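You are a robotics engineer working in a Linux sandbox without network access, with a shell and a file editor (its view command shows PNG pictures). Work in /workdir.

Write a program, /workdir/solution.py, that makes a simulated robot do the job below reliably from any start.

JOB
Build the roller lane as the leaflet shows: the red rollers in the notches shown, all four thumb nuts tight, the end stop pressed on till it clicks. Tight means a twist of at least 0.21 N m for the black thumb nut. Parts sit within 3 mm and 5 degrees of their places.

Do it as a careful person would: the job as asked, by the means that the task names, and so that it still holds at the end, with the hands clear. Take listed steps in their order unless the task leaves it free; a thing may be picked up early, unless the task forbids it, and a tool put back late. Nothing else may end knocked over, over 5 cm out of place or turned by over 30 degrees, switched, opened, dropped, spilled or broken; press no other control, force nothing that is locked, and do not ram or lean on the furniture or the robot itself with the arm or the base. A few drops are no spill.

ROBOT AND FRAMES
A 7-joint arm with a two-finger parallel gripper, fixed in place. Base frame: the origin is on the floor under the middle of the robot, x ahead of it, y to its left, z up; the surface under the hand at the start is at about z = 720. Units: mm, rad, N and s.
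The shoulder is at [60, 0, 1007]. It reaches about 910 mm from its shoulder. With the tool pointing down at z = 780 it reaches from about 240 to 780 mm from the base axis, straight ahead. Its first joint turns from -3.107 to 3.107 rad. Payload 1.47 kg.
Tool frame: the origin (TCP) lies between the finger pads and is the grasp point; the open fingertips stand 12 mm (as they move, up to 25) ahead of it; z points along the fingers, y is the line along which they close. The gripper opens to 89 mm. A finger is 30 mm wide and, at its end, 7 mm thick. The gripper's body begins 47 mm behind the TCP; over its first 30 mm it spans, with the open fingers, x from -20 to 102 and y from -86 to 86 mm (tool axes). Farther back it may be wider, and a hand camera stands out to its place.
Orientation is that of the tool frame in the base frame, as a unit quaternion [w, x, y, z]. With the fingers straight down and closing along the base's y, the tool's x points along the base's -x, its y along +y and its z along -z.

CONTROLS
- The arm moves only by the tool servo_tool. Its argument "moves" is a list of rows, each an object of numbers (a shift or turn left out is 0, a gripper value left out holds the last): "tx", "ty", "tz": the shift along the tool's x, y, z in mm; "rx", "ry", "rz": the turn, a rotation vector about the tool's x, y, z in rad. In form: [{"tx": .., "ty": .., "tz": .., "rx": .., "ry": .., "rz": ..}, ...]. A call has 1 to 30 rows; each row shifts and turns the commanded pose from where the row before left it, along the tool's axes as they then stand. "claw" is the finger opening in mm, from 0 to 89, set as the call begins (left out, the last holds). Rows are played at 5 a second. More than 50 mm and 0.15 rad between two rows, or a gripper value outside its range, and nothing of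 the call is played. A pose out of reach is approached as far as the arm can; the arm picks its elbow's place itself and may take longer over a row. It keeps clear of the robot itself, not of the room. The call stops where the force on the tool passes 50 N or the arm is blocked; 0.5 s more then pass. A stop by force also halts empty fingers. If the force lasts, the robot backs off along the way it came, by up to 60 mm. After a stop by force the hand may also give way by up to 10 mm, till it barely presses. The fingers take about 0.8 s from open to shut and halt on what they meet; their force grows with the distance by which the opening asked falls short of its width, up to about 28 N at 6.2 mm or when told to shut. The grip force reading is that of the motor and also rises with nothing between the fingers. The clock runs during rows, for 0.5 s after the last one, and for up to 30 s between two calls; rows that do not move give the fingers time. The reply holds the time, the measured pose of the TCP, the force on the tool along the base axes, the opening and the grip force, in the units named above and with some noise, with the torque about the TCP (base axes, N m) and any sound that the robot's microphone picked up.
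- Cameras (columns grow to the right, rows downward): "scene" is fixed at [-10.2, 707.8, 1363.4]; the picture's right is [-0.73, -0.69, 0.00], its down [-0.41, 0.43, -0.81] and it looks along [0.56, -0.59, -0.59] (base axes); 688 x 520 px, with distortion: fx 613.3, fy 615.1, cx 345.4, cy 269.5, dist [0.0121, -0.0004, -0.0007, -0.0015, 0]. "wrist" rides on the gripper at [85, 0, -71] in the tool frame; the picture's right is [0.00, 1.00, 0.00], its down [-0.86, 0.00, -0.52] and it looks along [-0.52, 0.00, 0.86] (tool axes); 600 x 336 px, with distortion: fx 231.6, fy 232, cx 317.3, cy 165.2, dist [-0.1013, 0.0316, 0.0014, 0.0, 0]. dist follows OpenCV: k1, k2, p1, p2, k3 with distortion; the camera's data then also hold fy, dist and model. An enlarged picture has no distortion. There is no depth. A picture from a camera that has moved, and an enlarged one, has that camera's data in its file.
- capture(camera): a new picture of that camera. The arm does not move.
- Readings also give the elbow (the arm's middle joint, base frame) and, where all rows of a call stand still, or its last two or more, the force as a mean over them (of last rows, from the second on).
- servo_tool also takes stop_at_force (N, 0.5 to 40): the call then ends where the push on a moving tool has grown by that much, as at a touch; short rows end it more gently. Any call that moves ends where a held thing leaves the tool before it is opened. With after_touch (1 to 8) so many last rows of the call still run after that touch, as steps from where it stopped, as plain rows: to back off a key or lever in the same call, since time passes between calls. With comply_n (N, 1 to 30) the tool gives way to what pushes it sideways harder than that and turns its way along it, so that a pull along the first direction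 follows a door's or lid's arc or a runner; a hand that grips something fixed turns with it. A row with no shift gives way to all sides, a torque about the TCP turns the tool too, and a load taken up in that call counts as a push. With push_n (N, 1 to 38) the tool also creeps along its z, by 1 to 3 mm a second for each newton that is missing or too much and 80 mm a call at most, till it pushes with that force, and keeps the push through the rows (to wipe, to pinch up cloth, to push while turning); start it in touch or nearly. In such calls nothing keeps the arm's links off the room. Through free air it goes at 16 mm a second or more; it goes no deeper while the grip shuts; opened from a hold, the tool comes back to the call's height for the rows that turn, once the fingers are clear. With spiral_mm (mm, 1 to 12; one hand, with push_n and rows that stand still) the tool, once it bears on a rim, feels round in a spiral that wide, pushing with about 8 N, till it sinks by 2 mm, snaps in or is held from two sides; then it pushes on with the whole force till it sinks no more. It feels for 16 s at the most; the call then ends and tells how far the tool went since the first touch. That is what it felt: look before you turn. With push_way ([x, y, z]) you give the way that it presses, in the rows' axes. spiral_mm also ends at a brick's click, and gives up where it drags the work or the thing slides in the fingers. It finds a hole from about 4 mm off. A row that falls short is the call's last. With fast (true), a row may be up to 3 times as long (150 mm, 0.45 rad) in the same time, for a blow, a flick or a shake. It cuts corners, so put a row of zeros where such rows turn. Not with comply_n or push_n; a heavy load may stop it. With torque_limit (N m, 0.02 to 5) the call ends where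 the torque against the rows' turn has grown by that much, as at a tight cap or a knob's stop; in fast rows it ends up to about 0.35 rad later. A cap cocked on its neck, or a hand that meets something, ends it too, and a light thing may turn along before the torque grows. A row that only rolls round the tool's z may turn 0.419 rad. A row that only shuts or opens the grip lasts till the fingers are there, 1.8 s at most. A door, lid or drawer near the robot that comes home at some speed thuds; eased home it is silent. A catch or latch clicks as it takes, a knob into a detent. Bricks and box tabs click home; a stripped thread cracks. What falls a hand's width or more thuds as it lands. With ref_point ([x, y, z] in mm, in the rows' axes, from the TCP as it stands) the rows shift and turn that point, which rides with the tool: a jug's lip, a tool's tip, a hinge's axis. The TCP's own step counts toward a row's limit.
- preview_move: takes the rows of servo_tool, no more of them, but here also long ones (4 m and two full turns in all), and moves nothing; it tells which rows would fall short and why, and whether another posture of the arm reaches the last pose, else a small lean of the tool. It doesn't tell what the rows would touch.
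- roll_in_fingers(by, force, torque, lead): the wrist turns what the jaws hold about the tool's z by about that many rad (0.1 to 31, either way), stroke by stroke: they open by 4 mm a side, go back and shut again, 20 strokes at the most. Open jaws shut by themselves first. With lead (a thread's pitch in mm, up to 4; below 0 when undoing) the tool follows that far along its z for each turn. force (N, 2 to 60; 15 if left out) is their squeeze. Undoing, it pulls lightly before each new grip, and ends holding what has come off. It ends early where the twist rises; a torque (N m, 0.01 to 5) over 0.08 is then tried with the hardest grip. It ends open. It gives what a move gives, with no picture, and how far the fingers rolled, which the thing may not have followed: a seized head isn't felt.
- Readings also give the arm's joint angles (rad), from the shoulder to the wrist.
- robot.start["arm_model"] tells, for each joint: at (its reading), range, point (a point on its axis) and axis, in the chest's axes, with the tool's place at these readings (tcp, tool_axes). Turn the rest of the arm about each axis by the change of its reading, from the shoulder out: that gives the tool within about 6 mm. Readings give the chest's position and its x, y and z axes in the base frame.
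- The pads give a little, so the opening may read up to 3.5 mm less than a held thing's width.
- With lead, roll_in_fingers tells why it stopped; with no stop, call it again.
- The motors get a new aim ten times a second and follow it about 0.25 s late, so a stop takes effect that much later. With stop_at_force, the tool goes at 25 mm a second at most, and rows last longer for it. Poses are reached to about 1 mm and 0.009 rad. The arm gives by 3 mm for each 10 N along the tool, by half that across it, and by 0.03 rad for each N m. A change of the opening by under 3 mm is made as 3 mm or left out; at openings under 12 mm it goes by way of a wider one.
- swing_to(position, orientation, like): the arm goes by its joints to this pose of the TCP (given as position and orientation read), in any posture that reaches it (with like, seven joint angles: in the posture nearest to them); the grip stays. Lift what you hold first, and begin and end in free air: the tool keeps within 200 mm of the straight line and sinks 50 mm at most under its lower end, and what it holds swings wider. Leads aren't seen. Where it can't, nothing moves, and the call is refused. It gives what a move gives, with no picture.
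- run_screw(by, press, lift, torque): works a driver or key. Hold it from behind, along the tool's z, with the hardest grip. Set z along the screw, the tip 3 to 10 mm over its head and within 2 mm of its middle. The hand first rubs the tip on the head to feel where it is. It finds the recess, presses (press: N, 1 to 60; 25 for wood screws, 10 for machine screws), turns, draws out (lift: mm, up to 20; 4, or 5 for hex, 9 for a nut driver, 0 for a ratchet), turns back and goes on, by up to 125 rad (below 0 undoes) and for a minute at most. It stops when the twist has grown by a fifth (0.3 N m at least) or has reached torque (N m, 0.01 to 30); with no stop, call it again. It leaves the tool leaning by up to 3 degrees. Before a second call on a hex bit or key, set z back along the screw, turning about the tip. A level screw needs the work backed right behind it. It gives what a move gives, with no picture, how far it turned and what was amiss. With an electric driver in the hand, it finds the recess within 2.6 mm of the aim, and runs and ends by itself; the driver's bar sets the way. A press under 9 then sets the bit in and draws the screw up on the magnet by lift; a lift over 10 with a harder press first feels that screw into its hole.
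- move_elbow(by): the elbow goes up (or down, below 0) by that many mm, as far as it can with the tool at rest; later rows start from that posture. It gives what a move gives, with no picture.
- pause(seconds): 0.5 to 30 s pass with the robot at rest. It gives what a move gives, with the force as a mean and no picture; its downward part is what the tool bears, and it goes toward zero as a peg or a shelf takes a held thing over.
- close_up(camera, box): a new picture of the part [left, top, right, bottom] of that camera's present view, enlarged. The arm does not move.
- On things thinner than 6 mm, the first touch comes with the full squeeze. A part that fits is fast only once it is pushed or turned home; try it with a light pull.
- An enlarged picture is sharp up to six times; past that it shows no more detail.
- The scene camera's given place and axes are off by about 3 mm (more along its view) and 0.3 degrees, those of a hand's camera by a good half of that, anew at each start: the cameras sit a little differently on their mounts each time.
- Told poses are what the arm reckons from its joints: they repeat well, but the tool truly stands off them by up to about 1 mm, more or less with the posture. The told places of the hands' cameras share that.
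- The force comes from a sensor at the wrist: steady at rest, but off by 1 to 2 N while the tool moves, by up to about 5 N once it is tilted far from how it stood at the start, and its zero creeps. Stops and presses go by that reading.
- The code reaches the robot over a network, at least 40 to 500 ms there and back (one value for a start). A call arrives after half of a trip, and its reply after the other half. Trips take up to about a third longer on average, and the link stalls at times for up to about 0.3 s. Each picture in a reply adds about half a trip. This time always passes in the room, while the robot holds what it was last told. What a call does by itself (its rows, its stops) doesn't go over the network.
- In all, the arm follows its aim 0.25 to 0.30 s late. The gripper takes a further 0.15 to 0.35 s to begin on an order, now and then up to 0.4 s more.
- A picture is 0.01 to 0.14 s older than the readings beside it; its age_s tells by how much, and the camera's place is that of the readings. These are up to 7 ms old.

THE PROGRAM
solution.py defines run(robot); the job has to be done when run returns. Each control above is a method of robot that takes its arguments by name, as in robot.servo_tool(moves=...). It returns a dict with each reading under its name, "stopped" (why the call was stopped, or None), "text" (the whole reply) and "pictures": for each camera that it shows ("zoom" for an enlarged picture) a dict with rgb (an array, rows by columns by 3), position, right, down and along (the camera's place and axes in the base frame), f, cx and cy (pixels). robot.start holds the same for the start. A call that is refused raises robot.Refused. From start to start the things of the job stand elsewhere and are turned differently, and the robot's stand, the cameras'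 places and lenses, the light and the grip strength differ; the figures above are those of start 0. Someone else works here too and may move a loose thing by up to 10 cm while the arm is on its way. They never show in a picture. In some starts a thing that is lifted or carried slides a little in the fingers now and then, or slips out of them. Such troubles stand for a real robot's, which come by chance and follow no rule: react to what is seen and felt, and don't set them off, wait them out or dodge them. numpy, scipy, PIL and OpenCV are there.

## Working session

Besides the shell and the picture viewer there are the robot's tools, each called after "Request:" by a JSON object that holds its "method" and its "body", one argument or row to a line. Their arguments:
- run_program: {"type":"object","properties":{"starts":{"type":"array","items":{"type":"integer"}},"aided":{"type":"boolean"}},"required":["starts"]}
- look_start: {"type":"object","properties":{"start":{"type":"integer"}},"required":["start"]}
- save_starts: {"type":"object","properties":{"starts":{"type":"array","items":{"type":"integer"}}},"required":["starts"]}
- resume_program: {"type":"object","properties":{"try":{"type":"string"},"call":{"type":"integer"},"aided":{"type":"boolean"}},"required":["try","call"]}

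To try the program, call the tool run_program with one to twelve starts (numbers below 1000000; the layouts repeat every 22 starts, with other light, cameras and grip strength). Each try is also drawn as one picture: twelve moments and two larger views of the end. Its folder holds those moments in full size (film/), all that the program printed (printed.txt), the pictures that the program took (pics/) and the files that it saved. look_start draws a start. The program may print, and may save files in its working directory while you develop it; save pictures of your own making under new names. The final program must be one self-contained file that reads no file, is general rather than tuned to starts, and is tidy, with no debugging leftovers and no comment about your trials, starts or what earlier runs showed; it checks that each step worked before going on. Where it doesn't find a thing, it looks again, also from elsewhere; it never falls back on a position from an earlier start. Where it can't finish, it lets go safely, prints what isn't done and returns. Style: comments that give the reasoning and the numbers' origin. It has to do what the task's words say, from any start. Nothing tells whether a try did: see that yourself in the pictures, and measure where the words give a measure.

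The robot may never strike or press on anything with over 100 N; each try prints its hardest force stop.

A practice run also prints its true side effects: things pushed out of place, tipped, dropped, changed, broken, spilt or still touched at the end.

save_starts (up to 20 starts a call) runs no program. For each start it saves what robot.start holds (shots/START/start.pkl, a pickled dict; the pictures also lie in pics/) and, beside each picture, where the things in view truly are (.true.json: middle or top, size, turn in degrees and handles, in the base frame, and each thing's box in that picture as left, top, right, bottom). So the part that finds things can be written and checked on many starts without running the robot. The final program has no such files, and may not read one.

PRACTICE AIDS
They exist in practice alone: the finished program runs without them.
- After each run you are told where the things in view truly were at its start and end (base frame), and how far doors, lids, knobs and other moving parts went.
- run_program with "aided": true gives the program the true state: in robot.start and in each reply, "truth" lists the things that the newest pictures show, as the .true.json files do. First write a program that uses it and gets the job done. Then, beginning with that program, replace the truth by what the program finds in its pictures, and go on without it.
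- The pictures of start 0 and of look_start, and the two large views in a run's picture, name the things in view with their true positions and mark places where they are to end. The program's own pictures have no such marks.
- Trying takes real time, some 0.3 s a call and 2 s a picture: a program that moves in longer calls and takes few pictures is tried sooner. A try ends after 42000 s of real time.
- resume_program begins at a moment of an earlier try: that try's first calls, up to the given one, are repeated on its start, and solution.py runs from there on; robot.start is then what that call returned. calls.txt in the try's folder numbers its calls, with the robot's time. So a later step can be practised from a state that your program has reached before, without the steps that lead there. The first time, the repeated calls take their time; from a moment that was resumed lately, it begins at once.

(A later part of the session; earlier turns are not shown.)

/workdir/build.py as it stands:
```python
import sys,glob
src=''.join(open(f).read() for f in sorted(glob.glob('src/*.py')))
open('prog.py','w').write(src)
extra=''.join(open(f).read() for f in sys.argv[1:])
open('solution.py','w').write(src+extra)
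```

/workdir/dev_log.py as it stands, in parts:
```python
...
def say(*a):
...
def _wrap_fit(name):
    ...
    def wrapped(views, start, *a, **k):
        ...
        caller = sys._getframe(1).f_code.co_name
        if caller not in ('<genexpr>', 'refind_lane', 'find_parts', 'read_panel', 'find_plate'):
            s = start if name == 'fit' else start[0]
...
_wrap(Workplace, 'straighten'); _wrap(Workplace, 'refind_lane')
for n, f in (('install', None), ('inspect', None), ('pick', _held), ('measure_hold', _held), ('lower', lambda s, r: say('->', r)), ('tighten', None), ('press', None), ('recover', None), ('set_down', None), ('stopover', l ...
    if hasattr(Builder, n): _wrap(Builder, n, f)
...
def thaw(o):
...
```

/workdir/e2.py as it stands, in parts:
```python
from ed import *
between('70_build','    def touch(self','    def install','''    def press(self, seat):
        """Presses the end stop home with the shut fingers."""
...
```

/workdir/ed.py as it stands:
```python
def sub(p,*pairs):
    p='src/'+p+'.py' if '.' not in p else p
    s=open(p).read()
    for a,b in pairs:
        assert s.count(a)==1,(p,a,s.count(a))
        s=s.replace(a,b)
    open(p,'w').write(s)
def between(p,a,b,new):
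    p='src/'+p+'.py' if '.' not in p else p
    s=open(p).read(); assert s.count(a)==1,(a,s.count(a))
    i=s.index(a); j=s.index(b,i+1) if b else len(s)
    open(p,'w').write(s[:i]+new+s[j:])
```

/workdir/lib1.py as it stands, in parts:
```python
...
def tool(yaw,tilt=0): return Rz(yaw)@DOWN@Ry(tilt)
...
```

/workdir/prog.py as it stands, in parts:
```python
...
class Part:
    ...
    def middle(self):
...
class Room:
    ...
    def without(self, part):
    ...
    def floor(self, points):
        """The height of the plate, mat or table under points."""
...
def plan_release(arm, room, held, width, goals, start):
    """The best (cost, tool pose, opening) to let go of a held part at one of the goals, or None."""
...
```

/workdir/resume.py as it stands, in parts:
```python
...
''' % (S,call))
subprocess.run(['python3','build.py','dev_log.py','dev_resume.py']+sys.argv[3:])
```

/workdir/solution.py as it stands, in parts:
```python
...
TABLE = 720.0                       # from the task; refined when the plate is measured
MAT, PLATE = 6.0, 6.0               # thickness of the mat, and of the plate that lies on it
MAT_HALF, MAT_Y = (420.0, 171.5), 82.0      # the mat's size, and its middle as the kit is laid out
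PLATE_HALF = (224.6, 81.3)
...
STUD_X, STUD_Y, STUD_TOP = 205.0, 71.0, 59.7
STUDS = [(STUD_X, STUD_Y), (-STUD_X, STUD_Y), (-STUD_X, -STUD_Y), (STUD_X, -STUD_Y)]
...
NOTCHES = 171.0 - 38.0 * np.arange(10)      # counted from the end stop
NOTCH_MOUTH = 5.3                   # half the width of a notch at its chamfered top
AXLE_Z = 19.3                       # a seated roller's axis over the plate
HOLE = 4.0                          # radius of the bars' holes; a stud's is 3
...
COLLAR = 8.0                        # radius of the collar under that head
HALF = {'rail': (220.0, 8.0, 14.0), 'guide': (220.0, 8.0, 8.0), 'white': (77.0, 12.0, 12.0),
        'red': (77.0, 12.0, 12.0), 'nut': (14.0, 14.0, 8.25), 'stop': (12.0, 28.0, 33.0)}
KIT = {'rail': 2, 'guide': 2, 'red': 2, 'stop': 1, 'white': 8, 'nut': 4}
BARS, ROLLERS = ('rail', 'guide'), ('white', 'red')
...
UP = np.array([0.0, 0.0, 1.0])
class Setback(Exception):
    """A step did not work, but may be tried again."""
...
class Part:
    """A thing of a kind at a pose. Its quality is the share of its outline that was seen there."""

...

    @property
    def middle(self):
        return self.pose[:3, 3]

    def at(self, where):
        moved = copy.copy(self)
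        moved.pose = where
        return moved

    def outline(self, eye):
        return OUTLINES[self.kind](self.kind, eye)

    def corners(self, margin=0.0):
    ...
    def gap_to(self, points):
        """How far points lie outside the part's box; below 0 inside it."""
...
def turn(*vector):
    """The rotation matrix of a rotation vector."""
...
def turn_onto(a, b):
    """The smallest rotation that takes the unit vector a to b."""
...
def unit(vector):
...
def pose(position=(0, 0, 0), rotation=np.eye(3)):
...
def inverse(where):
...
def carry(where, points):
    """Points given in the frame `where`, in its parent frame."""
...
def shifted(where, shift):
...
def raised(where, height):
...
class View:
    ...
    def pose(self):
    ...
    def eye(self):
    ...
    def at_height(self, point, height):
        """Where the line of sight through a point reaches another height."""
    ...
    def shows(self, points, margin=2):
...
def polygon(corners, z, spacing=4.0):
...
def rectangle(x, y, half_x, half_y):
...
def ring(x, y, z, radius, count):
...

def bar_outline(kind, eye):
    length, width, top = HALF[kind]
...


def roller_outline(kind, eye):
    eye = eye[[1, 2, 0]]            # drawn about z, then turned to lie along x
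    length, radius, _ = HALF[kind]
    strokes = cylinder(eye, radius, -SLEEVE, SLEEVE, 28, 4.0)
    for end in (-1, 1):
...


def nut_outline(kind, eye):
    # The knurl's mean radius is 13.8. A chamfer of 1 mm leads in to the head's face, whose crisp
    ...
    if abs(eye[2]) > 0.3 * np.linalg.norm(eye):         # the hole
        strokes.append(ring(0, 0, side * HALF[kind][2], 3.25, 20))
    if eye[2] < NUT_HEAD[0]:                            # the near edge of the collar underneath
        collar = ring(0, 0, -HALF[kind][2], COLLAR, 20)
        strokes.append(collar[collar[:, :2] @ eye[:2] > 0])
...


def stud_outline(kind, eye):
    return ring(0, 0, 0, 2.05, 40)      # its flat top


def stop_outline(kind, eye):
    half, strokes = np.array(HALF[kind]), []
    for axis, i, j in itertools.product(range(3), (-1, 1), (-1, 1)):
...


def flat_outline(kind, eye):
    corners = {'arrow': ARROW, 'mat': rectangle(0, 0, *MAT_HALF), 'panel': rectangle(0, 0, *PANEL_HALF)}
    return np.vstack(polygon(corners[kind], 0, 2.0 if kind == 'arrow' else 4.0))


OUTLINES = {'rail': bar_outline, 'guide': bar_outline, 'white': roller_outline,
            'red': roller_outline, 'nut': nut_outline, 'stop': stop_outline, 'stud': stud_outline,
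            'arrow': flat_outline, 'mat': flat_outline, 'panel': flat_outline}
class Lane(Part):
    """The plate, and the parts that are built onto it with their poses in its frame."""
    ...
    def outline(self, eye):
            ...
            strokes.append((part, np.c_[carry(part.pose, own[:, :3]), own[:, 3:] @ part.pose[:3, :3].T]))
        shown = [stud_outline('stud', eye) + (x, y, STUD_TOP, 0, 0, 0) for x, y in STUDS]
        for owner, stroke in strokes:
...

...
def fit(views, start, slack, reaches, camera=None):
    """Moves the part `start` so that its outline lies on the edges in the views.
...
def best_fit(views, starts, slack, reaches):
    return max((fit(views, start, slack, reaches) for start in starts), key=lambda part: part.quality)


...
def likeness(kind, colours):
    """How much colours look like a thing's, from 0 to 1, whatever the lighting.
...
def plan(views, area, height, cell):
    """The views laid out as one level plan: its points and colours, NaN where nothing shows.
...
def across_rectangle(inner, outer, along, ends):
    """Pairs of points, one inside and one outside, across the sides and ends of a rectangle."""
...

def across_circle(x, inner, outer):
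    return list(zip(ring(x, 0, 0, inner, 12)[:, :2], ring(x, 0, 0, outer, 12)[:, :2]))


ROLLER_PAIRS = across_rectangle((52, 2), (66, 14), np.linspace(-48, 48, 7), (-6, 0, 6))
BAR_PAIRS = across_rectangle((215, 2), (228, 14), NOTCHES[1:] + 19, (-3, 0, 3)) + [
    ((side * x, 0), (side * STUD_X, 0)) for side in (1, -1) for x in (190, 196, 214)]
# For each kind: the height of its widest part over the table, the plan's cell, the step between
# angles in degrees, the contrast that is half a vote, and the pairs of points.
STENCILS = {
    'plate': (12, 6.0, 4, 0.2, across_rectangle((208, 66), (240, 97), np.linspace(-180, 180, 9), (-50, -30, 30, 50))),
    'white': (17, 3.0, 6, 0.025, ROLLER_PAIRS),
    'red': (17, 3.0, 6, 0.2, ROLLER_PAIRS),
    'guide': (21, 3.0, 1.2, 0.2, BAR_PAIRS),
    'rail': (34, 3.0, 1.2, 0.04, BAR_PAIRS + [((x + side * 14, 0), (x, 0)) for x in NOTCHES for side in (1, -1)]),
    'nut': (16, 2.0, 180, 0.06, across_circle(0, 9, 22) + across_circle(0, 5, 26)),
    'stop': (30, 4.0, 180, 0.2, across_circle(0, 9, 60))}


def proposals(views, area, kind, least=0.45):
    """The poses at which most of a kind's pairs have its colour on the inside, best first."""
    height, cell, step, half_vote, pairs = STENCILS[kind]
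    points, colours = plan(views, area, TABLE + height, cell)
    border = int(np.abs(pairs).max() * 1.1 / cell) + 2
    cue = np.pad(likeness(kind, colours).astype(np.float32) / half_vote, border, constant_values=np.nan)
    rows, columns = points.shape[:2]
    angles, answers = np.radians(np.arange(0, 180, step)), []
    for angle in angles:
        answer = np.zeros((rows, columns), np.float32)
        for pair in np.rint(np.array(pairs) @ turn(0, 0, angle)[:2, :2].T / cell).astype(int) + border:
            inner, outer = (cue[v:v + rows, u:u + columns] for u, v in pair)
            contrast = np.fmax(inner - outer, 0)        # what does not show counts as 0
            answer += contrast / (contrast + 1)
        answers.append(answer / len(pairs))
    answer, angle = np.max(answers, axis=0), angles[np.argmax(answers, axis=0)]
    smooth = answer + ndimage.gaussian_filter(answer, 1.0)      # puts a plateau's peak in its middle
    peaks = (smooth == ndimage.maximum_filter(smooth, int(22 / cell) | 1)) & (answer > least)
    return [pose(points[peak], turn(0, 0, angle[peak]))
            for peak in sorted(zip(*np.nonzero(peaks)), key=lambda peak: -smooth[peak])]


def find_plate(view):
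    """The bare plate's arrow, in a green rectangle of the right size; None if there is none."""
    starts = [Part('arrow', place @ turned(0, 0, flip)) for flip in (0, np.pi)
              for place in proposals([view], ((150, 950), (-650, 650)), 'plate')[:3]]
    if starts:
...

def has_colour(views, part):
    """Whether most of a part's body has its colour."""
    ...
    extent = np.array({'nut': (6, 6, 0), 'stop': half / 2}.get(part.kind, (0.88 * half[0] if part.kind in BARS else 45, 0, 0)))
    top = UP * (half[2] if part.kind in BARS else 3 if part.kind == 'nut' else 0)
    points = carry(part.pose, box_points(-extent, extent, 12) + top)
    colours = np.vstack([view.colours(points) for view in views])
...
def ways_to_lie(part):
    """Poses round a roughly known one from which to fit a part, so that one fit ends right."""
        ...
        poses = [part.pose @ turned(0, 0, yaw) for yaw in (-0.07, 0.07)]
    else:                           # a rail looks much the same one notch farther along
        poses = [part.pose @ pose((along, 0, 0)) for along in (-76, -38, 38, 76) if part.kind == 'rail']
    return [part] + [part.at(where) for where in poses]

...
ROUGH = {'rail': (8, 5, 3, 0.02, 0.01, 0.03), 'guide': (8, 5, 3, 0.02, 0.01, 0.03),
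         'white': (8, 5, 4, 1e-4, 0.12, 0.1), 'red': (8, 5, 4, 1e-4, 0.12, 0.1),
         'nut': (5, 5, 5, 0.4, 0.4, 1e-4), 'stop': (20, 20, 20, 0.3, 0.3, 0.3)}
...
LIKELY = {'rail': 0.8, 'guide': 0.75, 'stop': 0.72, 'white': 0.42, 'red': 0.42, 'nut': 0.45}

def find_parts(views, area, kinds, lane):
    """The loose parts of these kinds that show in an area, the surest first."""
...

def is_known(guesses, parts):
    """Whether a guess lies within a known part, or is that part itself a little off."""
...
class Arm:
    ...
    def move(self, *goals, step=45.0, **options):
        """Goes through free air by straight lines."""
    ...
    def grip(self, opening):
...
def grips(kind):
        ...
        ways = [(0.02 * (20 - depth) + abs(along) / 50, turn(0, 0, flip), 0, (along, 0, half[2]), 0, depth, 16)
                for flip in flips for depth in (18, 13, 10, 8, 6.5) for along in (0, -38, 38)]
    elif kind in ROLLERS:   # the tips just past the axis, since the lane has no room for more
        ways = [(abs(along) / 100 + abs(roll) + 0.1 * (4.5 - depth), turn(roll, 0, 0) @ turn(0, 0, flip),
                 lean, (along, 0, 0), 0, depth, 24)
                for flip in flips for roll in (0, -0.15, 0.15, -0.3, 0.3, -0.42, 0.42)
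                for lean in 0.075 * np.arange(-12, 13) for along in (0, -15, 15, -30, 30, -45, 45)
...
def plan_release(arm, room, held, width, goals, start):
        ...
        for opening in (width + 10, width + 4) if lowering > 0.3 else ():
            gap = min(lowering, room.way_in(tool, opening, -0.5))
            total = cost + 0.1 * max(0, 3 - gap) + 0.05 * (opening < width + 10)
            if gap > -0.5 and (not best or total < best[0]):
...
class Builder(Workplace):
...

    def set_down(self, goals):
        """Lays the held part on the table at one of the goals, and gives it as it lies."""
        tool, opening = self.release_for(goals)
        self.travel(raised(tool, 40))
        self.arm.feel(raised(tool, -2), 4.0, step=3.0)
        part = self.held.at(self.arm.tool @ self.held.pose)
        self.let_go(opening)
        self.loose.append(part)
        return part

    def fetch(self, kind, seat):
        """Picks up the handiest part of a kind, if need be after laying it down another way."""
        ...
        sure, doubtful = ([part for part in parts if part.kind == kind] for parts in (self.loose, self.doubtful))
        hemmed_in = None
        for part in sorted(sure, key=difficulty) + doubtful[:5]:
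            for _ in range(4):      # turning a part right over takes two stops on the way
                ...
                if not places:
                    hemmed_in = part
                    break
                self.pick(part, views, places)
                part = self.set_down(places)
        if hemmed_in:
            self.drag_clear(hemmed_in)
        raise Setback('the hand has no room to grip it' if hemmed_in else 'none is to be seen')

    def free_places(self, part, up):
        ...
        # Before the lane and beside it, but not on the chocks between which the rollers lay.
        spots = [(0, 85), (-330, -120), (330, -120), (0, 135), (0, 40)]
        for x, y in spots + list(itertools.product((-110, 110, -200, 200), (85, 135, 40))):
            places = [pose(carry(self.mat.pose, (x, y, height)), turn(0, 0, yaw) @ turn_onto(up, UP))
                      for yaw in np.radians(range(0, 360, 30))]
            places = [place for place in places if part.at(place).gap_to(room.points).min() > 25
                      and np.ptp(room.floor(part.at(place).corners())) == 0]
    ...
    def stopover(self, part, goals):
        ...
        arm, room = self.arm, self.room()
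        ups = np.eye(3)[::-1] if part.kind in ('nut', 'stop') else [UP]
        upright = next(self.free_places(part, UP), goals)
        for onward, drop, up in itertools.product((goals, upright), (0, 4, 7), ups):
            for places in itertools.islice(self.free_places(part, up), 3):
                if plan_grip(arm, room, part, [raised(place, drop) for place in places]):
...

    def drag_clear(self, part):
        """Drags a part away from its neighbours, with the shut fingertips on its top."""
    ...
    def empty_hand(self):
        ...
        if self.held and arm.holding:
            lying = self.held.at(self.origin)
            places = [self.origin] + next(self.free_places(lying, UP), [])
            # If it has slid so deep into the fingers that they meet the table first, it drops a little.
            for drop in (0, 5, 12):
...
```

View /workdir/v/out.png

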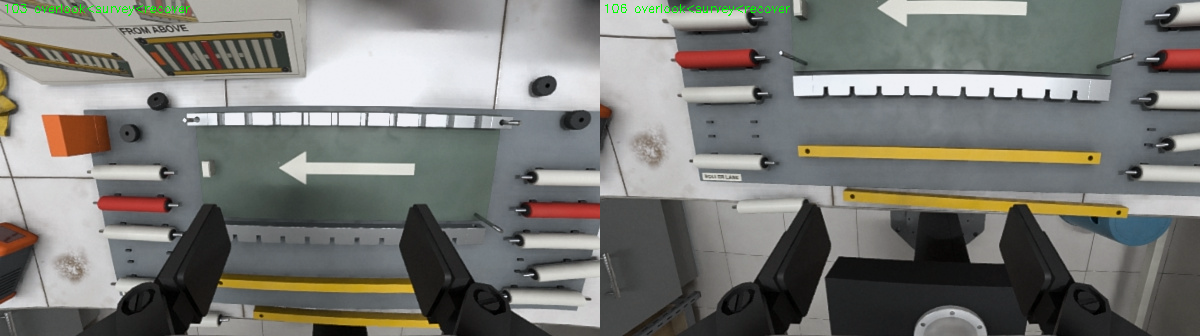

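```bash
cd /workdir && cat > /tmp/e.py <<'EOF'
from ed import *
import re
sub('10_head',("        return OUTLINES[self.kind](self.kind, eye)\n","        return OUTLINES[self.kind](self, eye)\n"),
("NOTCH_MOUTH = 5.3                   # half the width of a notch at its chamfered top\n",
 "# Half of a notch seen from the side, from its chamfered mouth down: (x, z) in the rail's frame.\nNOTCH = [(5.3, 14.0), (3.6, 12.0), (3.6, 2.3)]\n"),
("    def at(self, where):\n","""    @property
    def fallen(self):
        \"\"\"Whether it is a bar that lies on its side or upside down.\"\"\"
        return self.kind in BARS and self.pose[2, 2] < 0.7

    def at(self, where):
"""))
between('20_view','def bar_outline','def roller_outline','''def bar_outline(part, eye):
    """The face that lies uppermost: it alone stands out in any light."""
    length, width, top = HALF[part.kind]
    _, sideways, upward = part.pose[2, :3]
    notches = NOTCHES if part.kind == 'rail' and upward > -0.7 else []
    if abs(sideways) > 0.7:
        notch = NOTCH + [(-x, z) for x, z in NOTCH[::-1]]
        corners = rectangle(0, 0, length, top)
        corners[1:1] = [(at + x, z) for at in notches for x, z in notch]
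        return np.vstack(polygon(corners, np.sign(sideways) * width))[:, [0, 2, 1, 3, 5, 4]]
    top *= np.sign(upward)
    strokes = [ring(x, 0, top, HOLE, 16) for x in (-STUD_X, STUD_X)]
    ends = [length] + [x + side * NOTCH[0][0] for x in notches for side in (1, -1)] + [-length]
    for a, b in zip(ends[::2], ends[1::2]):
        strokes += polygon(rectangle((a + b) / 2, 0, (a - b) / 2, width), top)
    return np.vstack(strokes)


''')
sub('20_view',("def roller_outline(kind, eye):","def roller_outline(part, eye):"),("    length, radius, _ = HALF[kind]\n","    length, radius, _ = HALF[part.kind]\n"),
("def nut_outline(kind, eye):","def nut_outline(part, eye):"),("side * HALF[kind][2], 3.25","side * HALF['nut'][2], 3.25"),("ring(0, 0, -HALF[kind][2], COLLAR","ring(0, 0, -HALF['nut'][2], COLLAR"),
("def stud_outline(kind, eye):\n    return ring(0, 0, 0, 2.05, 40)      # its flat top\n\n\n",""),
("def stop_outline(kind, eye):\n    half, strokes = np.array(HALF[kind]), []","def stop_outline(part, eye):\n    half, strokes = np.array(HALF['stop']), []"),
("def flat_outline(kind, eye):","def flat_outline(part, eye):"),("polygon(corners[kind], 0, 2.0 if kind == 'arrow' else 4.0)","polygon(corners[part.kind], 0, 2.0 if part.kind == 'arrow' else 4.0)"),
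(" 'stop': stop_outline, 'stud': stud_outline,"," 'stop': stop_outline,"),
("shown = [stud_outline('stud', eye) + (x, y, STUD_TOP, 0, 0, 0) for x, y in STUDS]","shown = [ring(x, y, STUD_TOP, 2.05, 40) for x, y in STUDS]      # within their chamfers"),
("    return max((fit(views, start, slack, reaches) for start in starts), key=lambda part: part.quality)",
 """    # A bar's plain faces also fit where its top with the holes shows, so they have to fit better.
    return max((fit(views, start, slack, reaches) for start in starts),
               key=lambda part: part.quality - 0.1 * part.fallen)"""))
between('30_find','ROLLER_PAIRS =','def find_plate','''ROLLER_PAIRS = across_rectangle((52, 2), (66, 14), np.linspace(-48, 48, 7), (-6, 0, 6))
BAR_PAIRS = across_rectangle((215, 2), (228, 14), NOTCHES[1:] + 19, (-3, 0, 3)) + [
    ((side * x, 0), (side * STUD_X, 0)) for side in (1, -1) for x in (190, 196, 214)]
NOTCH_PAIRS = [((x + side * 14, 0), (x, 0)) for x in NOTCHES for side in (1, -1)]
# A stencil has the height of a thing's widest part over the table, the plan's cell, the step
# between angles in degrees, the contrast that is half a vote, and the pairs of points.
STENCILS = {
    'plate': [(12, 6.0, 4, 0.2, across_rectangle((208, 66), (240, 97), np.linspace(-180, 180, 9), (-50, -30, 30, 50)))],
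    'white': [(17, 3.0, 6, 0.025, ROLLER_PAIRS)],
    'red': [(17, 3.0, 6, 0.2, ROLLER_PAIRS)],
    'guide': [(21, 3.0, 1.2, 0.2, BAR_PAIRS)],
    'rail': [(34, 3.0, 1.2, 0.04, BAR_PAIRS + NOTCH_PAIRS),     # upright, and fallen over
             (24, 3.0, 1.2, 0.04, across_rectangle((214, 4), (228, 19), NOTCHES[1:] + 19, range(-6, 7, 2)))],
    'nut': [(16, 2.0, 180, 0.06, across_circle(9, 22) + across_circle(5, 26))],
    'stop': [(30, 4.0, 180, 0.2, across_circle(9, 60))]}


def proposals(views, area, kind, stencil):
    """The poses at which most of a stencil's pairs have a kind's colour inside, best first."""
    height, cell, step, half_vote, pairs = stencil
    points, colours = plan(views, area, TABLE + height, cell)
    border = int(np.abs(pairs).max() * 1.1 / cell) + 2
    cue = np.pad(likeness(kind, colours).astype(np.float32) / half_vote, border, constant_values=np.nan)
    rows, columns = points.shape[:2]
    angles, answers = np.radians(np.arange(0, 180, step)), []
    for angle in angles:
        answer = np.zeros((rows, columns), np.float32)
        for pair in np.rint(np.array(pairs) @ turn(0, 0, angle)[:2, :2].T / cell).astype(int) + border:
            inner, outer = (cue[v:v + rows, u:u + columns] for u, v in pair)
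            # Bare metal may also look darker than the table. What does not show counts as 0.
            contrast = np.fmax(np.fmax(inner - outer, (outer - inner) * 0.5 * (kind == 'rail')), 0)
            answer += contrast / (contrast + 1)
        answers.append(answer / len(pairs))
    answer, angle = np.max(answers, axis=0), angles[np.argmax(answers, axis=0)]
    smooth = answer + ndimage.gaussian_filter(answer, 1.0)      # puts a plateau's peak in its middle
    peaks = (smooth == ndimage.maximum_filter(smooth, int(22 / cell) | 1)) & (answer > 0.45)
    return [pose(points[peak], turn(0, 0, angle[peak]))
            for peak in sorted(zip(*np.nonzero(peaks)), key=lambda peak: -smooth[peak])]


''')
sub('30_find',("""def across_circle(x, inner, outer):
    return list(zip(ring(x, 0, 0, inner, 12)[:, :2], ring(x, 0, 0, outer, 12)[:, :2]))""","""def across_circle(inner, outer):
    return list(zip(ring(0, 0, 0, inner, 12)[:, :2], ring(0, 0, 0, outer, 12)[:, :2]))"""),
("((150, 950), (-650, 650)), 'plate')[:3]]","((150, 950), (-650, 650)), 'plate', *STENCILS['plate'])[:3]]"),
("""    top = UP * (half[2] if part.kind in BARS else 3 if part.kind == 'nut' else 0)
""","""    top = np.round(part.pose[2, :3]) * half if part.kind in BARS else UP * 3 * (part.kind == 'nut')
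"""),
("""    else:                           # a rail looks much the same one notch farther along
        poses = [part.pose @ pose((along, 0, 0)) for along in (-76, -38, 38, 76) if part.kind == 'rail']
""","""    else:                           # on any of a bar's faces, with the uppermost where it was seen
        half = HALF[part.kind]
        top = part.middle + UP * (np.abs(part.pose[2, 1:3]) @ half[1:])
        level = turn_onto(np.array([1.0, 0, 0]), part.pose[:3, 0] * np.copysign(1, part.pose[0, 0]))
        level = level @ turn(np.arctan2(-level[2, 1], level[2, 2]), 0, 0)
        poses = [pose(top - UP * half[2 - quarter % 2], level @ turn(quarter * np.pi / 2, 0, 0))
                 for quarter in range(4 if part.kind == 'rail' else 2)]
        if part.kind == 'rail':     # it looks much the same one notch farther along
            poses += [part.pose @ pose((along, 0, 0)) for along in (-76, -38, 38, 76)]
"""))
between('30_find','def find_parts(','def is_known','''def part_at(views, kind, place, lane, found):
    """The part of a kind at a proposed place, at its best fit; None if it is no new part."""
    spot = place[:3, 3]
    near = sorted((view for view in views if view.shows(spot[None], 8)[0]),
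                  key=lambda view: -unit(view.eye - spot)[2])[:3]
    # A part that fell onto the lane lies higher, by up to the guides' tops.
    on_lane = (np.abs(carry(inverse(lane.pose), spot))[:2] < np.add(PLATE_HALF, 20)).all()
    feet = TABLE + MAT + np.array((6, 22, 38, 50) if on_lane else (-1,))
    if kind == 'rail':      # on its side, its top lies lower
        feet = np.r_[feet, feet[0] - 12]
    starts = [Part(kind, pose(view.at_height(spot, foot + HALF[kind][2] * (2 if kind in BARS else 1))
                              - UP * HALF[kind][2] * (kind in BARS), place[:3, :3]))
              for view in near[:1] for foot in feet]
    if not starts or not has_colour(near[:1], starts[0]) or is_known(starts, found + lane.parts()):
        return None
    if kind != 'nut':       # its tilt takes a closer look
        starts = [other for start in starts for other in ways_to_lie(start)]
    part = best_fit(near, starts, ROUGH[kind], (18, 13) * (kind == 'stop') + (9, 6, 4, 3, 2))
    if not has_colour(near, part) or is_known([part], found + lane.parts()):
        part.quality = 0.0
    return part


def find_parts(views, area, wanted, lane):
    """The loose parts that show in an area, the surest first. `wanted` counts them by kind."""
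    found = []
    for kind, count in wanted.items():
        for stencil in STENCILS[kind]:
            if sum(part.kind == kind and part.quality > 0.92 for part in found) >= count:
                break
            parts = filter(None, (part_at(views, kind, place, lane, found)
                                  for place in proposals(views, area, kind, stencil)))
            for part in itertools.islice(parts, 4 * KIT[kind] + (4 if kind in BARS else 16)):
                if part.quality > LIKELY[kind]:
                    found.append(part)
    return sorted(found, key=lambda part: -part.quality)


''')
sub('50_plan',("""                for flip in flips for depth in (18, 13, 10, 8, 6.5) for along in (0, -38, 38)]
""","""                for flip in flips for depth in (18, 13, 10, 8, 6.5) for along in (0, -38, 38)]
        ways += [(0, turn(quarter * np.pi / 2, 0, 0) @ turn(0, 0, flip), 0,     # to tip it over
                  turn(quarter * np.pi / 2, 0, 0)[:, 2] * half, 0, 4.5, 2 * half[1 + quarter % 2])
                 for quarter in (1, 2, 3) for flip in flips]
"""),
("""            gap = min(lowering, room.way_in(tool, opening, -0.5))
""","""            gap = min(lowering, room.way_in(tool, opening, -0.5), 10 * room.headroom(tool, opening))
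"""))
sub('70_build',("""        part = self.held.at(self.arm.tool @ self.held.pose)
        self.let_go(opening)
""","""        part = self.held.at(self.arm.tool @ self.held.pose)
        if draw:
            self.arm.grip(opening)
            self.arm.move(shifted(self.arm.aim, -draw * unit(tool[:3, 2] * (1, 1, 0))), step=4.0)
        self.let_go(opening)
"""),
('''    def set_down(self, goals):
        """Lays the held part on the table at one of the goals, and gives it as it lies."""
''','''    def set_down(self, goals, draw=0.0):
        """Lays the held part on the table at one of the goals, and gives it as it lies.

        The opened hand may first `draw` back level, by so many mm."""
'''),
("        hemmed_in = None\n","        awkward = None\n"),("                    hemmed_in = part\n","                    awkward = part, views\n"),
("""        if hemmed_in:
            self.drag_clear(hemmed_in)
        raise Setback('the hand has no room to grip it' if hemmed_in else 'none is to be seen')
""","""        if not awkward:
            raise Setback('none is to be seen')
        if awkward[0].fallen and self.tip_over(*awkward):
            raise Setback('it had fallen over')
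        self.drag_clear(awkward[0])
        raise Setback('the hand had no room to grip it')
"""),
("""        spots = [(0, 85), (-330, -120), (330, -120), (0, 135), (0, 40)]
        for x, y in spots + list(itertools.product((-110, 110, -200, 200), (85, 135, 40))):
""","""        spots = [(0, 85), (-330, -120), (330, -120)] + [(0, y) for y in (135, 60, 110, 35)]
        for x, y in spots + list(itertools.product((-110, 110, -200, 200), (85, 135, 40))):
"""),("gap_to(room.points).min() > 25","gap_to(room.points).min() > 18"),
("""        ups = np.eye(3)[::-1] if part.kind""","""        if part.fallen or not plan_grip(arm, room, part, [raised(part.pose, 4)]):
            return []
        ups = np.eye(3)[::-1] if part.kind"""),
("itertools.islice(self.free_places(part, up), 3)","itertools.islice(self.free_places(part, up), 4)"),
("    def drag_clear(self","""    def tip_over(self, part, views):
        \"\"\"Turns a fallen bar by a quarter toward upright. False if there is no room for that.

        Held by the very tips, it can be rolled onto an edge by 48 degrees before a finger meets
        the mat. A rail balances only at 60, so the upper finger then draws it over.\"\"\"
        lying = np.round(part.pose[2, :3]) * (0, 1, 1)
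        up = np.cos(0.84) * lying + np.sin(0.84) * (UP if lying[1] else np.array([0, 1.0, 0]))
        ways = [(plan_grip(self.arm, self.room(), part, places), places)
                for places in self.free_places(part, unit(up))]
        ways = [(grip[0], places) for grip, places in ways if grip]
        if ways:
            places = min(ways, key=lambda way: way[0])[1]
            self.pick(part, views, places)
            self.set_down(places, draw=16.0)
        return bool(ways)

    def drag_clear(self"""),
("""            lying = self.held.at(self.origin)
            places = [self.origin] + next(self.free_places(lying, UP), [])
""","""            places = [self.origin] + next(self.free_places(self.held, UP), [])
"""))
sub('dev_log.py',("('drag_clear', None)","('drag_clear', None), ('tip_over', lambda s, r: say('->', r))"),("'find_parts', 'read_panel'","'find_parts', 'part_at', 'read_panel'"))
EOF
python3 /tmp/e.py; python3 build.py dev_log.py; cat > t24.py <<'EOF'
"""offline surveys: python3 t24.py run call kinds"""
from off import *
import solution as S, time
def surveys(d, kinds, which=None):
    V,cam=load(d,use_error=True)
    idx=[i for i,v in enumerate(V) if v.entry['tag'].startswith('overlook')]
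    st=pickle.load(open(d+'/states.pkl','rb'))
    err=V[-1].camera.error
    rec=[min(st)]+[k for k in sorted(st) if st[k]['d'].get('in_recover')]
    for n,g in enumerate(range(0,len(idx),6)):
        if which is not None and n not in which or n>=len(rec): continue
        b=S.thaw(st[rec[n]]); lane=Lane(b.lane.pose); lane.built=[Part(p.kind,p.pose) for p in b.lane.built]
        vs=[V[i] for i in idx[g:g+6]]
        for v in vs: v.camera.error=err
        corners=carry(b.mat.pose,np.c_[rectangle(0,0,*np.add(MAT_HALF,BEYOND)),np.zeros(4)])
        left=collections.Counter(KIT)-collections.Counter(p.kind for p in lane.built)
        t=time.time(); F=find_parts(vs,np.c_[corners.min(axis=0),corners.max(axis=0)][:2],{k:left[k] for k in kinds if left[k]},lane)
        print(d[5:],n,'%.0fs'%(time.time()-t),'; '.join('%s %s%s %.2f'%(p.kind[0],carry(inverse(lane.pose),p.middle).round().astype(int).tolist(),' up%s'%p.pose[2,1:3].round(1) if p.fallen else '',p.quality) for p in F),flush=True)
if __name__=='__main__':
    surveys('runs/023_start22',['rail','guide'],[0,1,2,3,4,5,6])
    for s in range(12): surveys('runs/020_start%d'%s,['rail','guide'],[0]+([1] if s in(1,5) else []))
EOF
timeout 570 python3 t24.py
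```

```text
023_start22 0 17s g [1, 197, 3] 1.00; r [1, 156, 9] 0.99; g [-63, 273, -3] 0.98; r [1, 115, 9] 0.98
023_start22 1 17s g [0, 196, 3] 1.00; r [1, 114, 9] 0.99; r [1, 155, 9] 0.99; g [-63, 272, -1] 0.93
023_start22 2 16s g [1, 197, 3] 1.00; r [1, 103, 3] up[-1.  0.] 0.99; g [-63, 274, -3] 0.98; r [1, 156, 9] 0.98
023_start22 3 31s g [0, 197, 3] 0.99; g [-63, 273, -3] 0.98; r [39, 103, 4] up[-1.  0.] 0.86
023_start22 4 34s g [0, 197, 2] 0.99; r [1, 103, 2] up[-1.  0.] 0.96; g [-63, 272, -1] 0.95
023_start22 5 16s g [0, 197, 3] 1.00; r [1, 103, 3] up[-1.  0.] 0.99; g [-63, 273, -3] 0.98
023_start22 6 34s g [1, 197, 2] 1.00; g [-63, 273, -1] 0.96; r [39, 103, 3] up[-1.  0.] 0.86
020_start0 0 19s g [0, 196, 3] 0.99; r [0, 156, 9] 0.98; g [-64, 273, -3] 0.97; r [0, 115, 10] 0.95
020_start1 0 15s g [-24, 242, 2] 1.00; r [1, 156, 9] 0.99; g [1, 197, 3] 0.99; r [1, 115, 9] 0.98
020_start1 1 16s r [1, 156, 9] 1.00; g [-24, 242, 2] 0.99; g [1, 197, 3] 0.99; r [1, 114, 9] 0.99
020_start2 0 16s g [0, 196, 2] 0.99; g [1, 237, 2] 0.99; r [0, 155, 8] 0.98; r [0, 114, 8] 0.97
020_start3 0 19s g [0, 196, 4] 0.99; r [0, 156, 9] 0.99; r [0, 115, 9] 0.98; g [-47, 266, -2] 0.95
020_start4 0 16s g [1, 196, 2] 0.99; r [1, 156, 8] 0.99; r [1, 114, 8] 0.98; g [1, 237, 1] 0.98
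020_start5 0 16s g [1, 196, 3] 1.00; g [1, 236, 2] 0.99; r [1, 114, 9] 0.98; r [1, 155, 9] 0.97
020_start5 1 20s g [2, 196, 2] 0.99; g [1, 236, 2] 0.99; r [2, -26, 14] 0.98; r [1, 155, 9] 0.97
020_start6 0 15s r [0, 156, 9] 1.00; g [0, 197, 3] 1.00; g [0, 237, 2] 0.99; r [1, 115, 9] 0.99
020_start7 0 17s g [0, 197, 2] 1.00; r [1, 156, 8] 0.99; r [1, 115, 8] 0.96; g [1, 236, 2] 0.95
020_start8 0 18s g [1, 197, 3] 0.99; r [1, 156, 8] 0.99; g [1, 237, 2] 0.99; r [1, 115, 9] 0.98
020_start9 0 16s g [1, 197, 2] 0.99; r [1, 156, 8] 0.98; g [1, 237, 2] 0.98; r [1, 115, 8] 0.96
020_start10 0 15s g [0, 196, 4] 1.00; r [0, 115, 9] 0.98; r [0, 156, 9] 0.97; g [0, 236, 2] 0.94
020_start11 0 16s g [1, 197, 4] 1.00; g [1, 237, 2] 0.98; r [1, 156, 9] 0.97; r [1, 115, 9] 0.97
```

```bash
cd /workdir && python3 - <<'EOF'
from ed import *
sub('30_find',("""    if not has_colour(near, part) or is_known([part], found + lane.parts()):
""","""    if part.fallen:
        part = best_fit(near, ways_to_lie(part), ROUGH[kind], (6, 4, 3, 2))
    if not has_colour(near, part) or is_known([part], found + lane.parts()):
"""))
EOF
python3 build.py dev_log.py; cat > t23.py <<'EOF'
from t22 import *
def tip(b,p):
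    b.loose.append(p); out=[]
    def pick(part,views,places):
        g=plan_grip(b.arm,b.room(),part,places); held=part.at(inverse(g[1])@part.pose)
        r=plan_release(b.arm,b.room().without(part),held,g[3],places,g[1])
        out.append(('open',g[2],r[2],'at',carry(inverse(b.lane.pose),(r[1]@held.pose)[:3,3]).round().tolist(),'fingers',r[1][:3,2].round(2).tolist(),'room',b.room().headroom(r[1],r[2]).round(1)))
    b.pick=pick; b.set_down=lambda *a,**k:None
    t=time.time(); ok=b.tip_over(p,None); b.loose.remove(p); return ok,out,round(time.time()-t,1)
for run,n,kind in (('runs/023_start22',2,'rail'),('runs/020_start8',18,'rail'),('runs/020_start5',18,'rail'),('runs/020_start8',7,'guide'),('runs/020_start2',6,'guide'),('runs/020_start1',7,'guide')):
    b=state(run,lambda b:len(b.todo)==n)
    mine=[p for p in b.loose if p.kind==kind]
    if mine: b.loose.remove(mine[0])
    for q in (1,3,2)[:3 if kind=='rail' else 1]:
        spot=carry(b.lane.pose,(0,110,0)); spot[2]=b.room().floor(spot)+(14 if q==2 else 8)
        print(run[5:],b.lane.middle[0].round(),kind,q,*tip(b,Part(kind,pose(spot,b.lane.pose[:3,:3]@turn(q*np.pi/2,0,0)))))
EOF
timeout 500 python3 t23.py
```

```text
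Traceback (most recent call last):
  File "/workdir/t23.py", line 12, in <module>
    mine=[p for p in b.loose if p.kind==kind]
                     ^^^^^^^
AttributeError: 'NoneType' object has no attribute 'loose'
```

```bash
cd /workdir && ls && wc -l src/*.py && cat t23.py && cat t22.py && cat dev_chaos.py && cat resume.py
```

```text
ba0.py
ba2.py
build.py
cal.pkl
cal2.pkl
crop.py
dev_chaos.py
dev_collect.py
dev_log.py
dev_resume.py
dev_x.py
e1.py
e2.py
ed.py
exp.py
hs.py
lastrun.sh
lib0.py
lib1.py
m2.py
mont.py
off.py
pics
prog.py
qs.py
resume.py
runs
shots
show.py
showp.py
solution.py
src
src_bak1
src_bak2
start0
t1.py
t10.py
t11.py
t12.py
t13.py
t14.py
t15.py
t16.py
t17.py
t18.py
t19.py
t2.py
t20.py
t21.py
t22.py
t23.py
t24.py
t3.py
t4.py
t5.py
t6.py
t7.py
t8.py
t9.py
tr.py
truth.py
v
   219 src/10_head.py
   344 src/20_view.py
   201 src/30_find.py
    41 src/35_leaflet.py
   232 src/40_arm.py
   189 src/50_plan.py
   215 src/60_job.py
   487 src/70_build.py
  1928 total
from t22 import *
def tip(b,p):
    b.loose.append(p); out=[]
    def pick(part,views,places):
        g=plan_grip(b.arm,b.room(),part,places); held=part.at(inverse(g[1])@part.pose)
        r=plan_release(b.arm,b.room().without(part),held,g[3],places,g[1])
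        out.append(('open',g[2],r[2],'at',carry(inverse(b.lane.pose),(r[1]@held.pose)[:3,3]).round().tolist(),'fingers',r[1][:3,2].round(2).tolist(),'room',b.room().headroom(r[1],r[2]).round(1)))
    b.pick=pick; b.set_down=lambda *a,**k:None
    t=time.time(); ok=b.tip_over(p,None); b.loose.remove(p); return ok,out,round(time.time()-t,1)
for run,n,kind in (('runs/023_start22',2,'rail'),('runs/020_start8',18,'rail'),('runs/020_start5',18,'rail'),('runs/020_start8',7,'guide'),('runs/020_start2',6,'guide'),('runs/020_start1',7,'guide')):
    b=state(run,lambda b:len(b.todo)==n)
    mine=[p for p in b.loose if p.kind==kind]
    if mine: b.loose.remove(mine[0])
    for q in (1,3,2)[:3 if kind=='rail' else 1]:
        spot=carry(b.lane.pose,(0,110,0)); spot[2]=b.room().floor(spot)+(14 if q==2 else 8)
        print(run[5:],b.lane.middle[0].round(),kind,q,*tip(b,Part(kind,pose(spot,b.lane.pose[:3,:3]@turn(q*np.pi/2,0,0)))))
"""offline: can the planner take parts from many places?"""
from solution import *
import solution as S, sys, time
def state(run, pick):
    st=pickle.load(open(run+'/states.pkl','rb'))
    for k in sorted(st):
        b=thaw(st[k])
        if pick(b):
            b.doubtful=[]; b.surveys=1; CUR['arm']=b.arm; return b
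def chain(b, part, goals):
    b.loose.append(part); out=[]
    try:
        b.travel=lambda *a,**k: None; b.arm.view=lambda *a: None
        try: b.close_views(part)
        except Setback: out.append('NOLOOK')
        for _ in range(4):
            g=plan_grip(b.arm,b.room(),part,goals)
            if g: out.append('go c%.2f l%.2f'%(g[0],angle_between(g[1][:3,2],-UP))); break
            places=b.stopover(part,goals)
            if not places: out.append('STUCK'); break
            g=plan_grip(b.arm,b.room(),part,places)
            held=part.at(inverse(g[1])@part.pose)
            r=plan_release(b.arm,b.room().without(part),held,g[3],places,g[1])
            part.pose=r[1]@held.pose
            out.append('via(up%s w%d l%.2f/%.2f)'%(part.pose[2,:3].round().astype(int),g[3],angle_between(g[1][:3,2],-UP),angle_between(r[1][:3,2],-UP)))
    finally: b.loose.remove(part)
    return ' '.join(out)
def seat_of(b,kind):
    for k,s in b.todo:
        if k==kind: return [b.lane.pose@(raised(s,THREAD) if kind=='nut' else s)]
if __name__=='__main__':
    b=state('runs/020_start8',lambda b:len(b.todo)==4)
    b.loose=[p for p in b.loose if p.kind!='nut']
    for xy in ((0,150),(330,-50),(-330,-50),(-300,250)):
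      for name,R,h in (('headdown',turn(np.pi,0,0),8.25),('rim',turn(0,0,1)@turn(np.pi/2,0,0),14),('rim2',turn(0,0,-.5)@turn(np.pi/2,0,0),14)):
        spot=carry(b.lane.pose,xy+(0,)); spot[2]=b.room().floor(spot)+h
        t=time.time(); print(name,xy,chain(b,Part('nut',pose(spot,R)),seat_of(b,'nut')),round(time.time()-t,1))
    for s in (2,10):
        b=state('runs/020_start%d'%s,lambda b:len(b.todo)==1 and any(p.kind=='stop' for p in b.loose))
        p=[p for p in b.loose if p.kind=='stop'][0]; b.loose.remove(p)
        for flip in (0,np.pi):
            t=time.time(); print('stop',s,carry(inverse(b.lane.pose),p.middle),p.pose[2,:3],chain(b,p.at(p.pose@turned(flip,0,0)),seat_of(b,'stop')),round(time.time()-t,1))

# ---- development only: forced drops ----
import random
PLAIN = [(-112.9, -718.1), (232.0, 894.2), (110.5, 488.3), (47.4, -634.0), (35.7, 510.3), (122.4, 641.0)]
CHANCE = {'rail': 0.6, 'guide': 0.6, 'white': 0.25, 'red': 0.25, 'nut': 0.5, 'stop': 0.7}
DROPPED = set()
_insert = Builder.insert
def _chaos_insert(self, seat):
    scene = self.arm.robot.start['pictures']['scene']['position']
    key = (self.held.kind, tuple(seat[:3, 3].round()))
    if not any(abs(scene[0] - x) + abs(scene[1] - y) < 0.3 for x, y in PLAIN) and key not in DROPPED:
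        DROPPED.add(key)
        rng = random.Random(str(key) + str(scene[0]))
        if rng.random() < CHANCE[self.held.kind]:
            arm = self.arm
            goal = raised(self.release_for([self.lane.pose @ seat])[0], ENTRY[self.held.kind] + 25)
            poses = arm.route(self.route_to(goal, None), 30.0)
            n = rng.randrange(1, max(2, len(poses) - 2))
            arm.follow(poses[:n], rest=0)
            say('!! CHAOS drop', self.held.kind, 'at', carry(inverse(self.lane.pose), arm.tool[:3, 3]))
            arm.follow(poses[n:n + 4] or poses[-1:], rest=2, claw=float(self.width + 10))
            arm.follow([arm.aim], rest=0, claw=0.0)
            arm.follow([arm.aim], rest=3)
    return _insert(self, seat)
Builder.insert = _chaos_insert
"""python3 resume.py dir call [extra dev file] : builds solution.py that goes on from a saved state"""
import sys,pickle,subprocess
d,call=sys.argv[1],int(sys.argv[2])
S=pickle.load(open(d+'/states.pkl','rb'))[call]
open('dev_resume.py','w').write('''
STATE = %r
CALLS[0] = %d
def _init(self, robot):
    self.__dict__.update(thaw(STATE).__dict__)
    self.arm.robot = robot; CUR['arm'] = self.arm
    self.arm.__dict__.setdefault('snapped', False)
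    self.arm.note(robot.pause(seconds=0.5))
    for k, v in DEFAULTS.items(): self.__dict__.setdefault(k, v)
Builder.__init__ = _init
DEFAULTS = {'failed': [], 'doubtful': [], 'surveys': 1}
Builder.prepare = lambda self: self.todo
if STATE['d'].get('in_recover'):
    def _prep(self):
        self.recover(); return self.todo
    Builder.prepare = _prep
''' % (S,call))
subprocess.run(['python3','build.py','dev_log.py','dev_resume.py']+sys.argv[3:])
```

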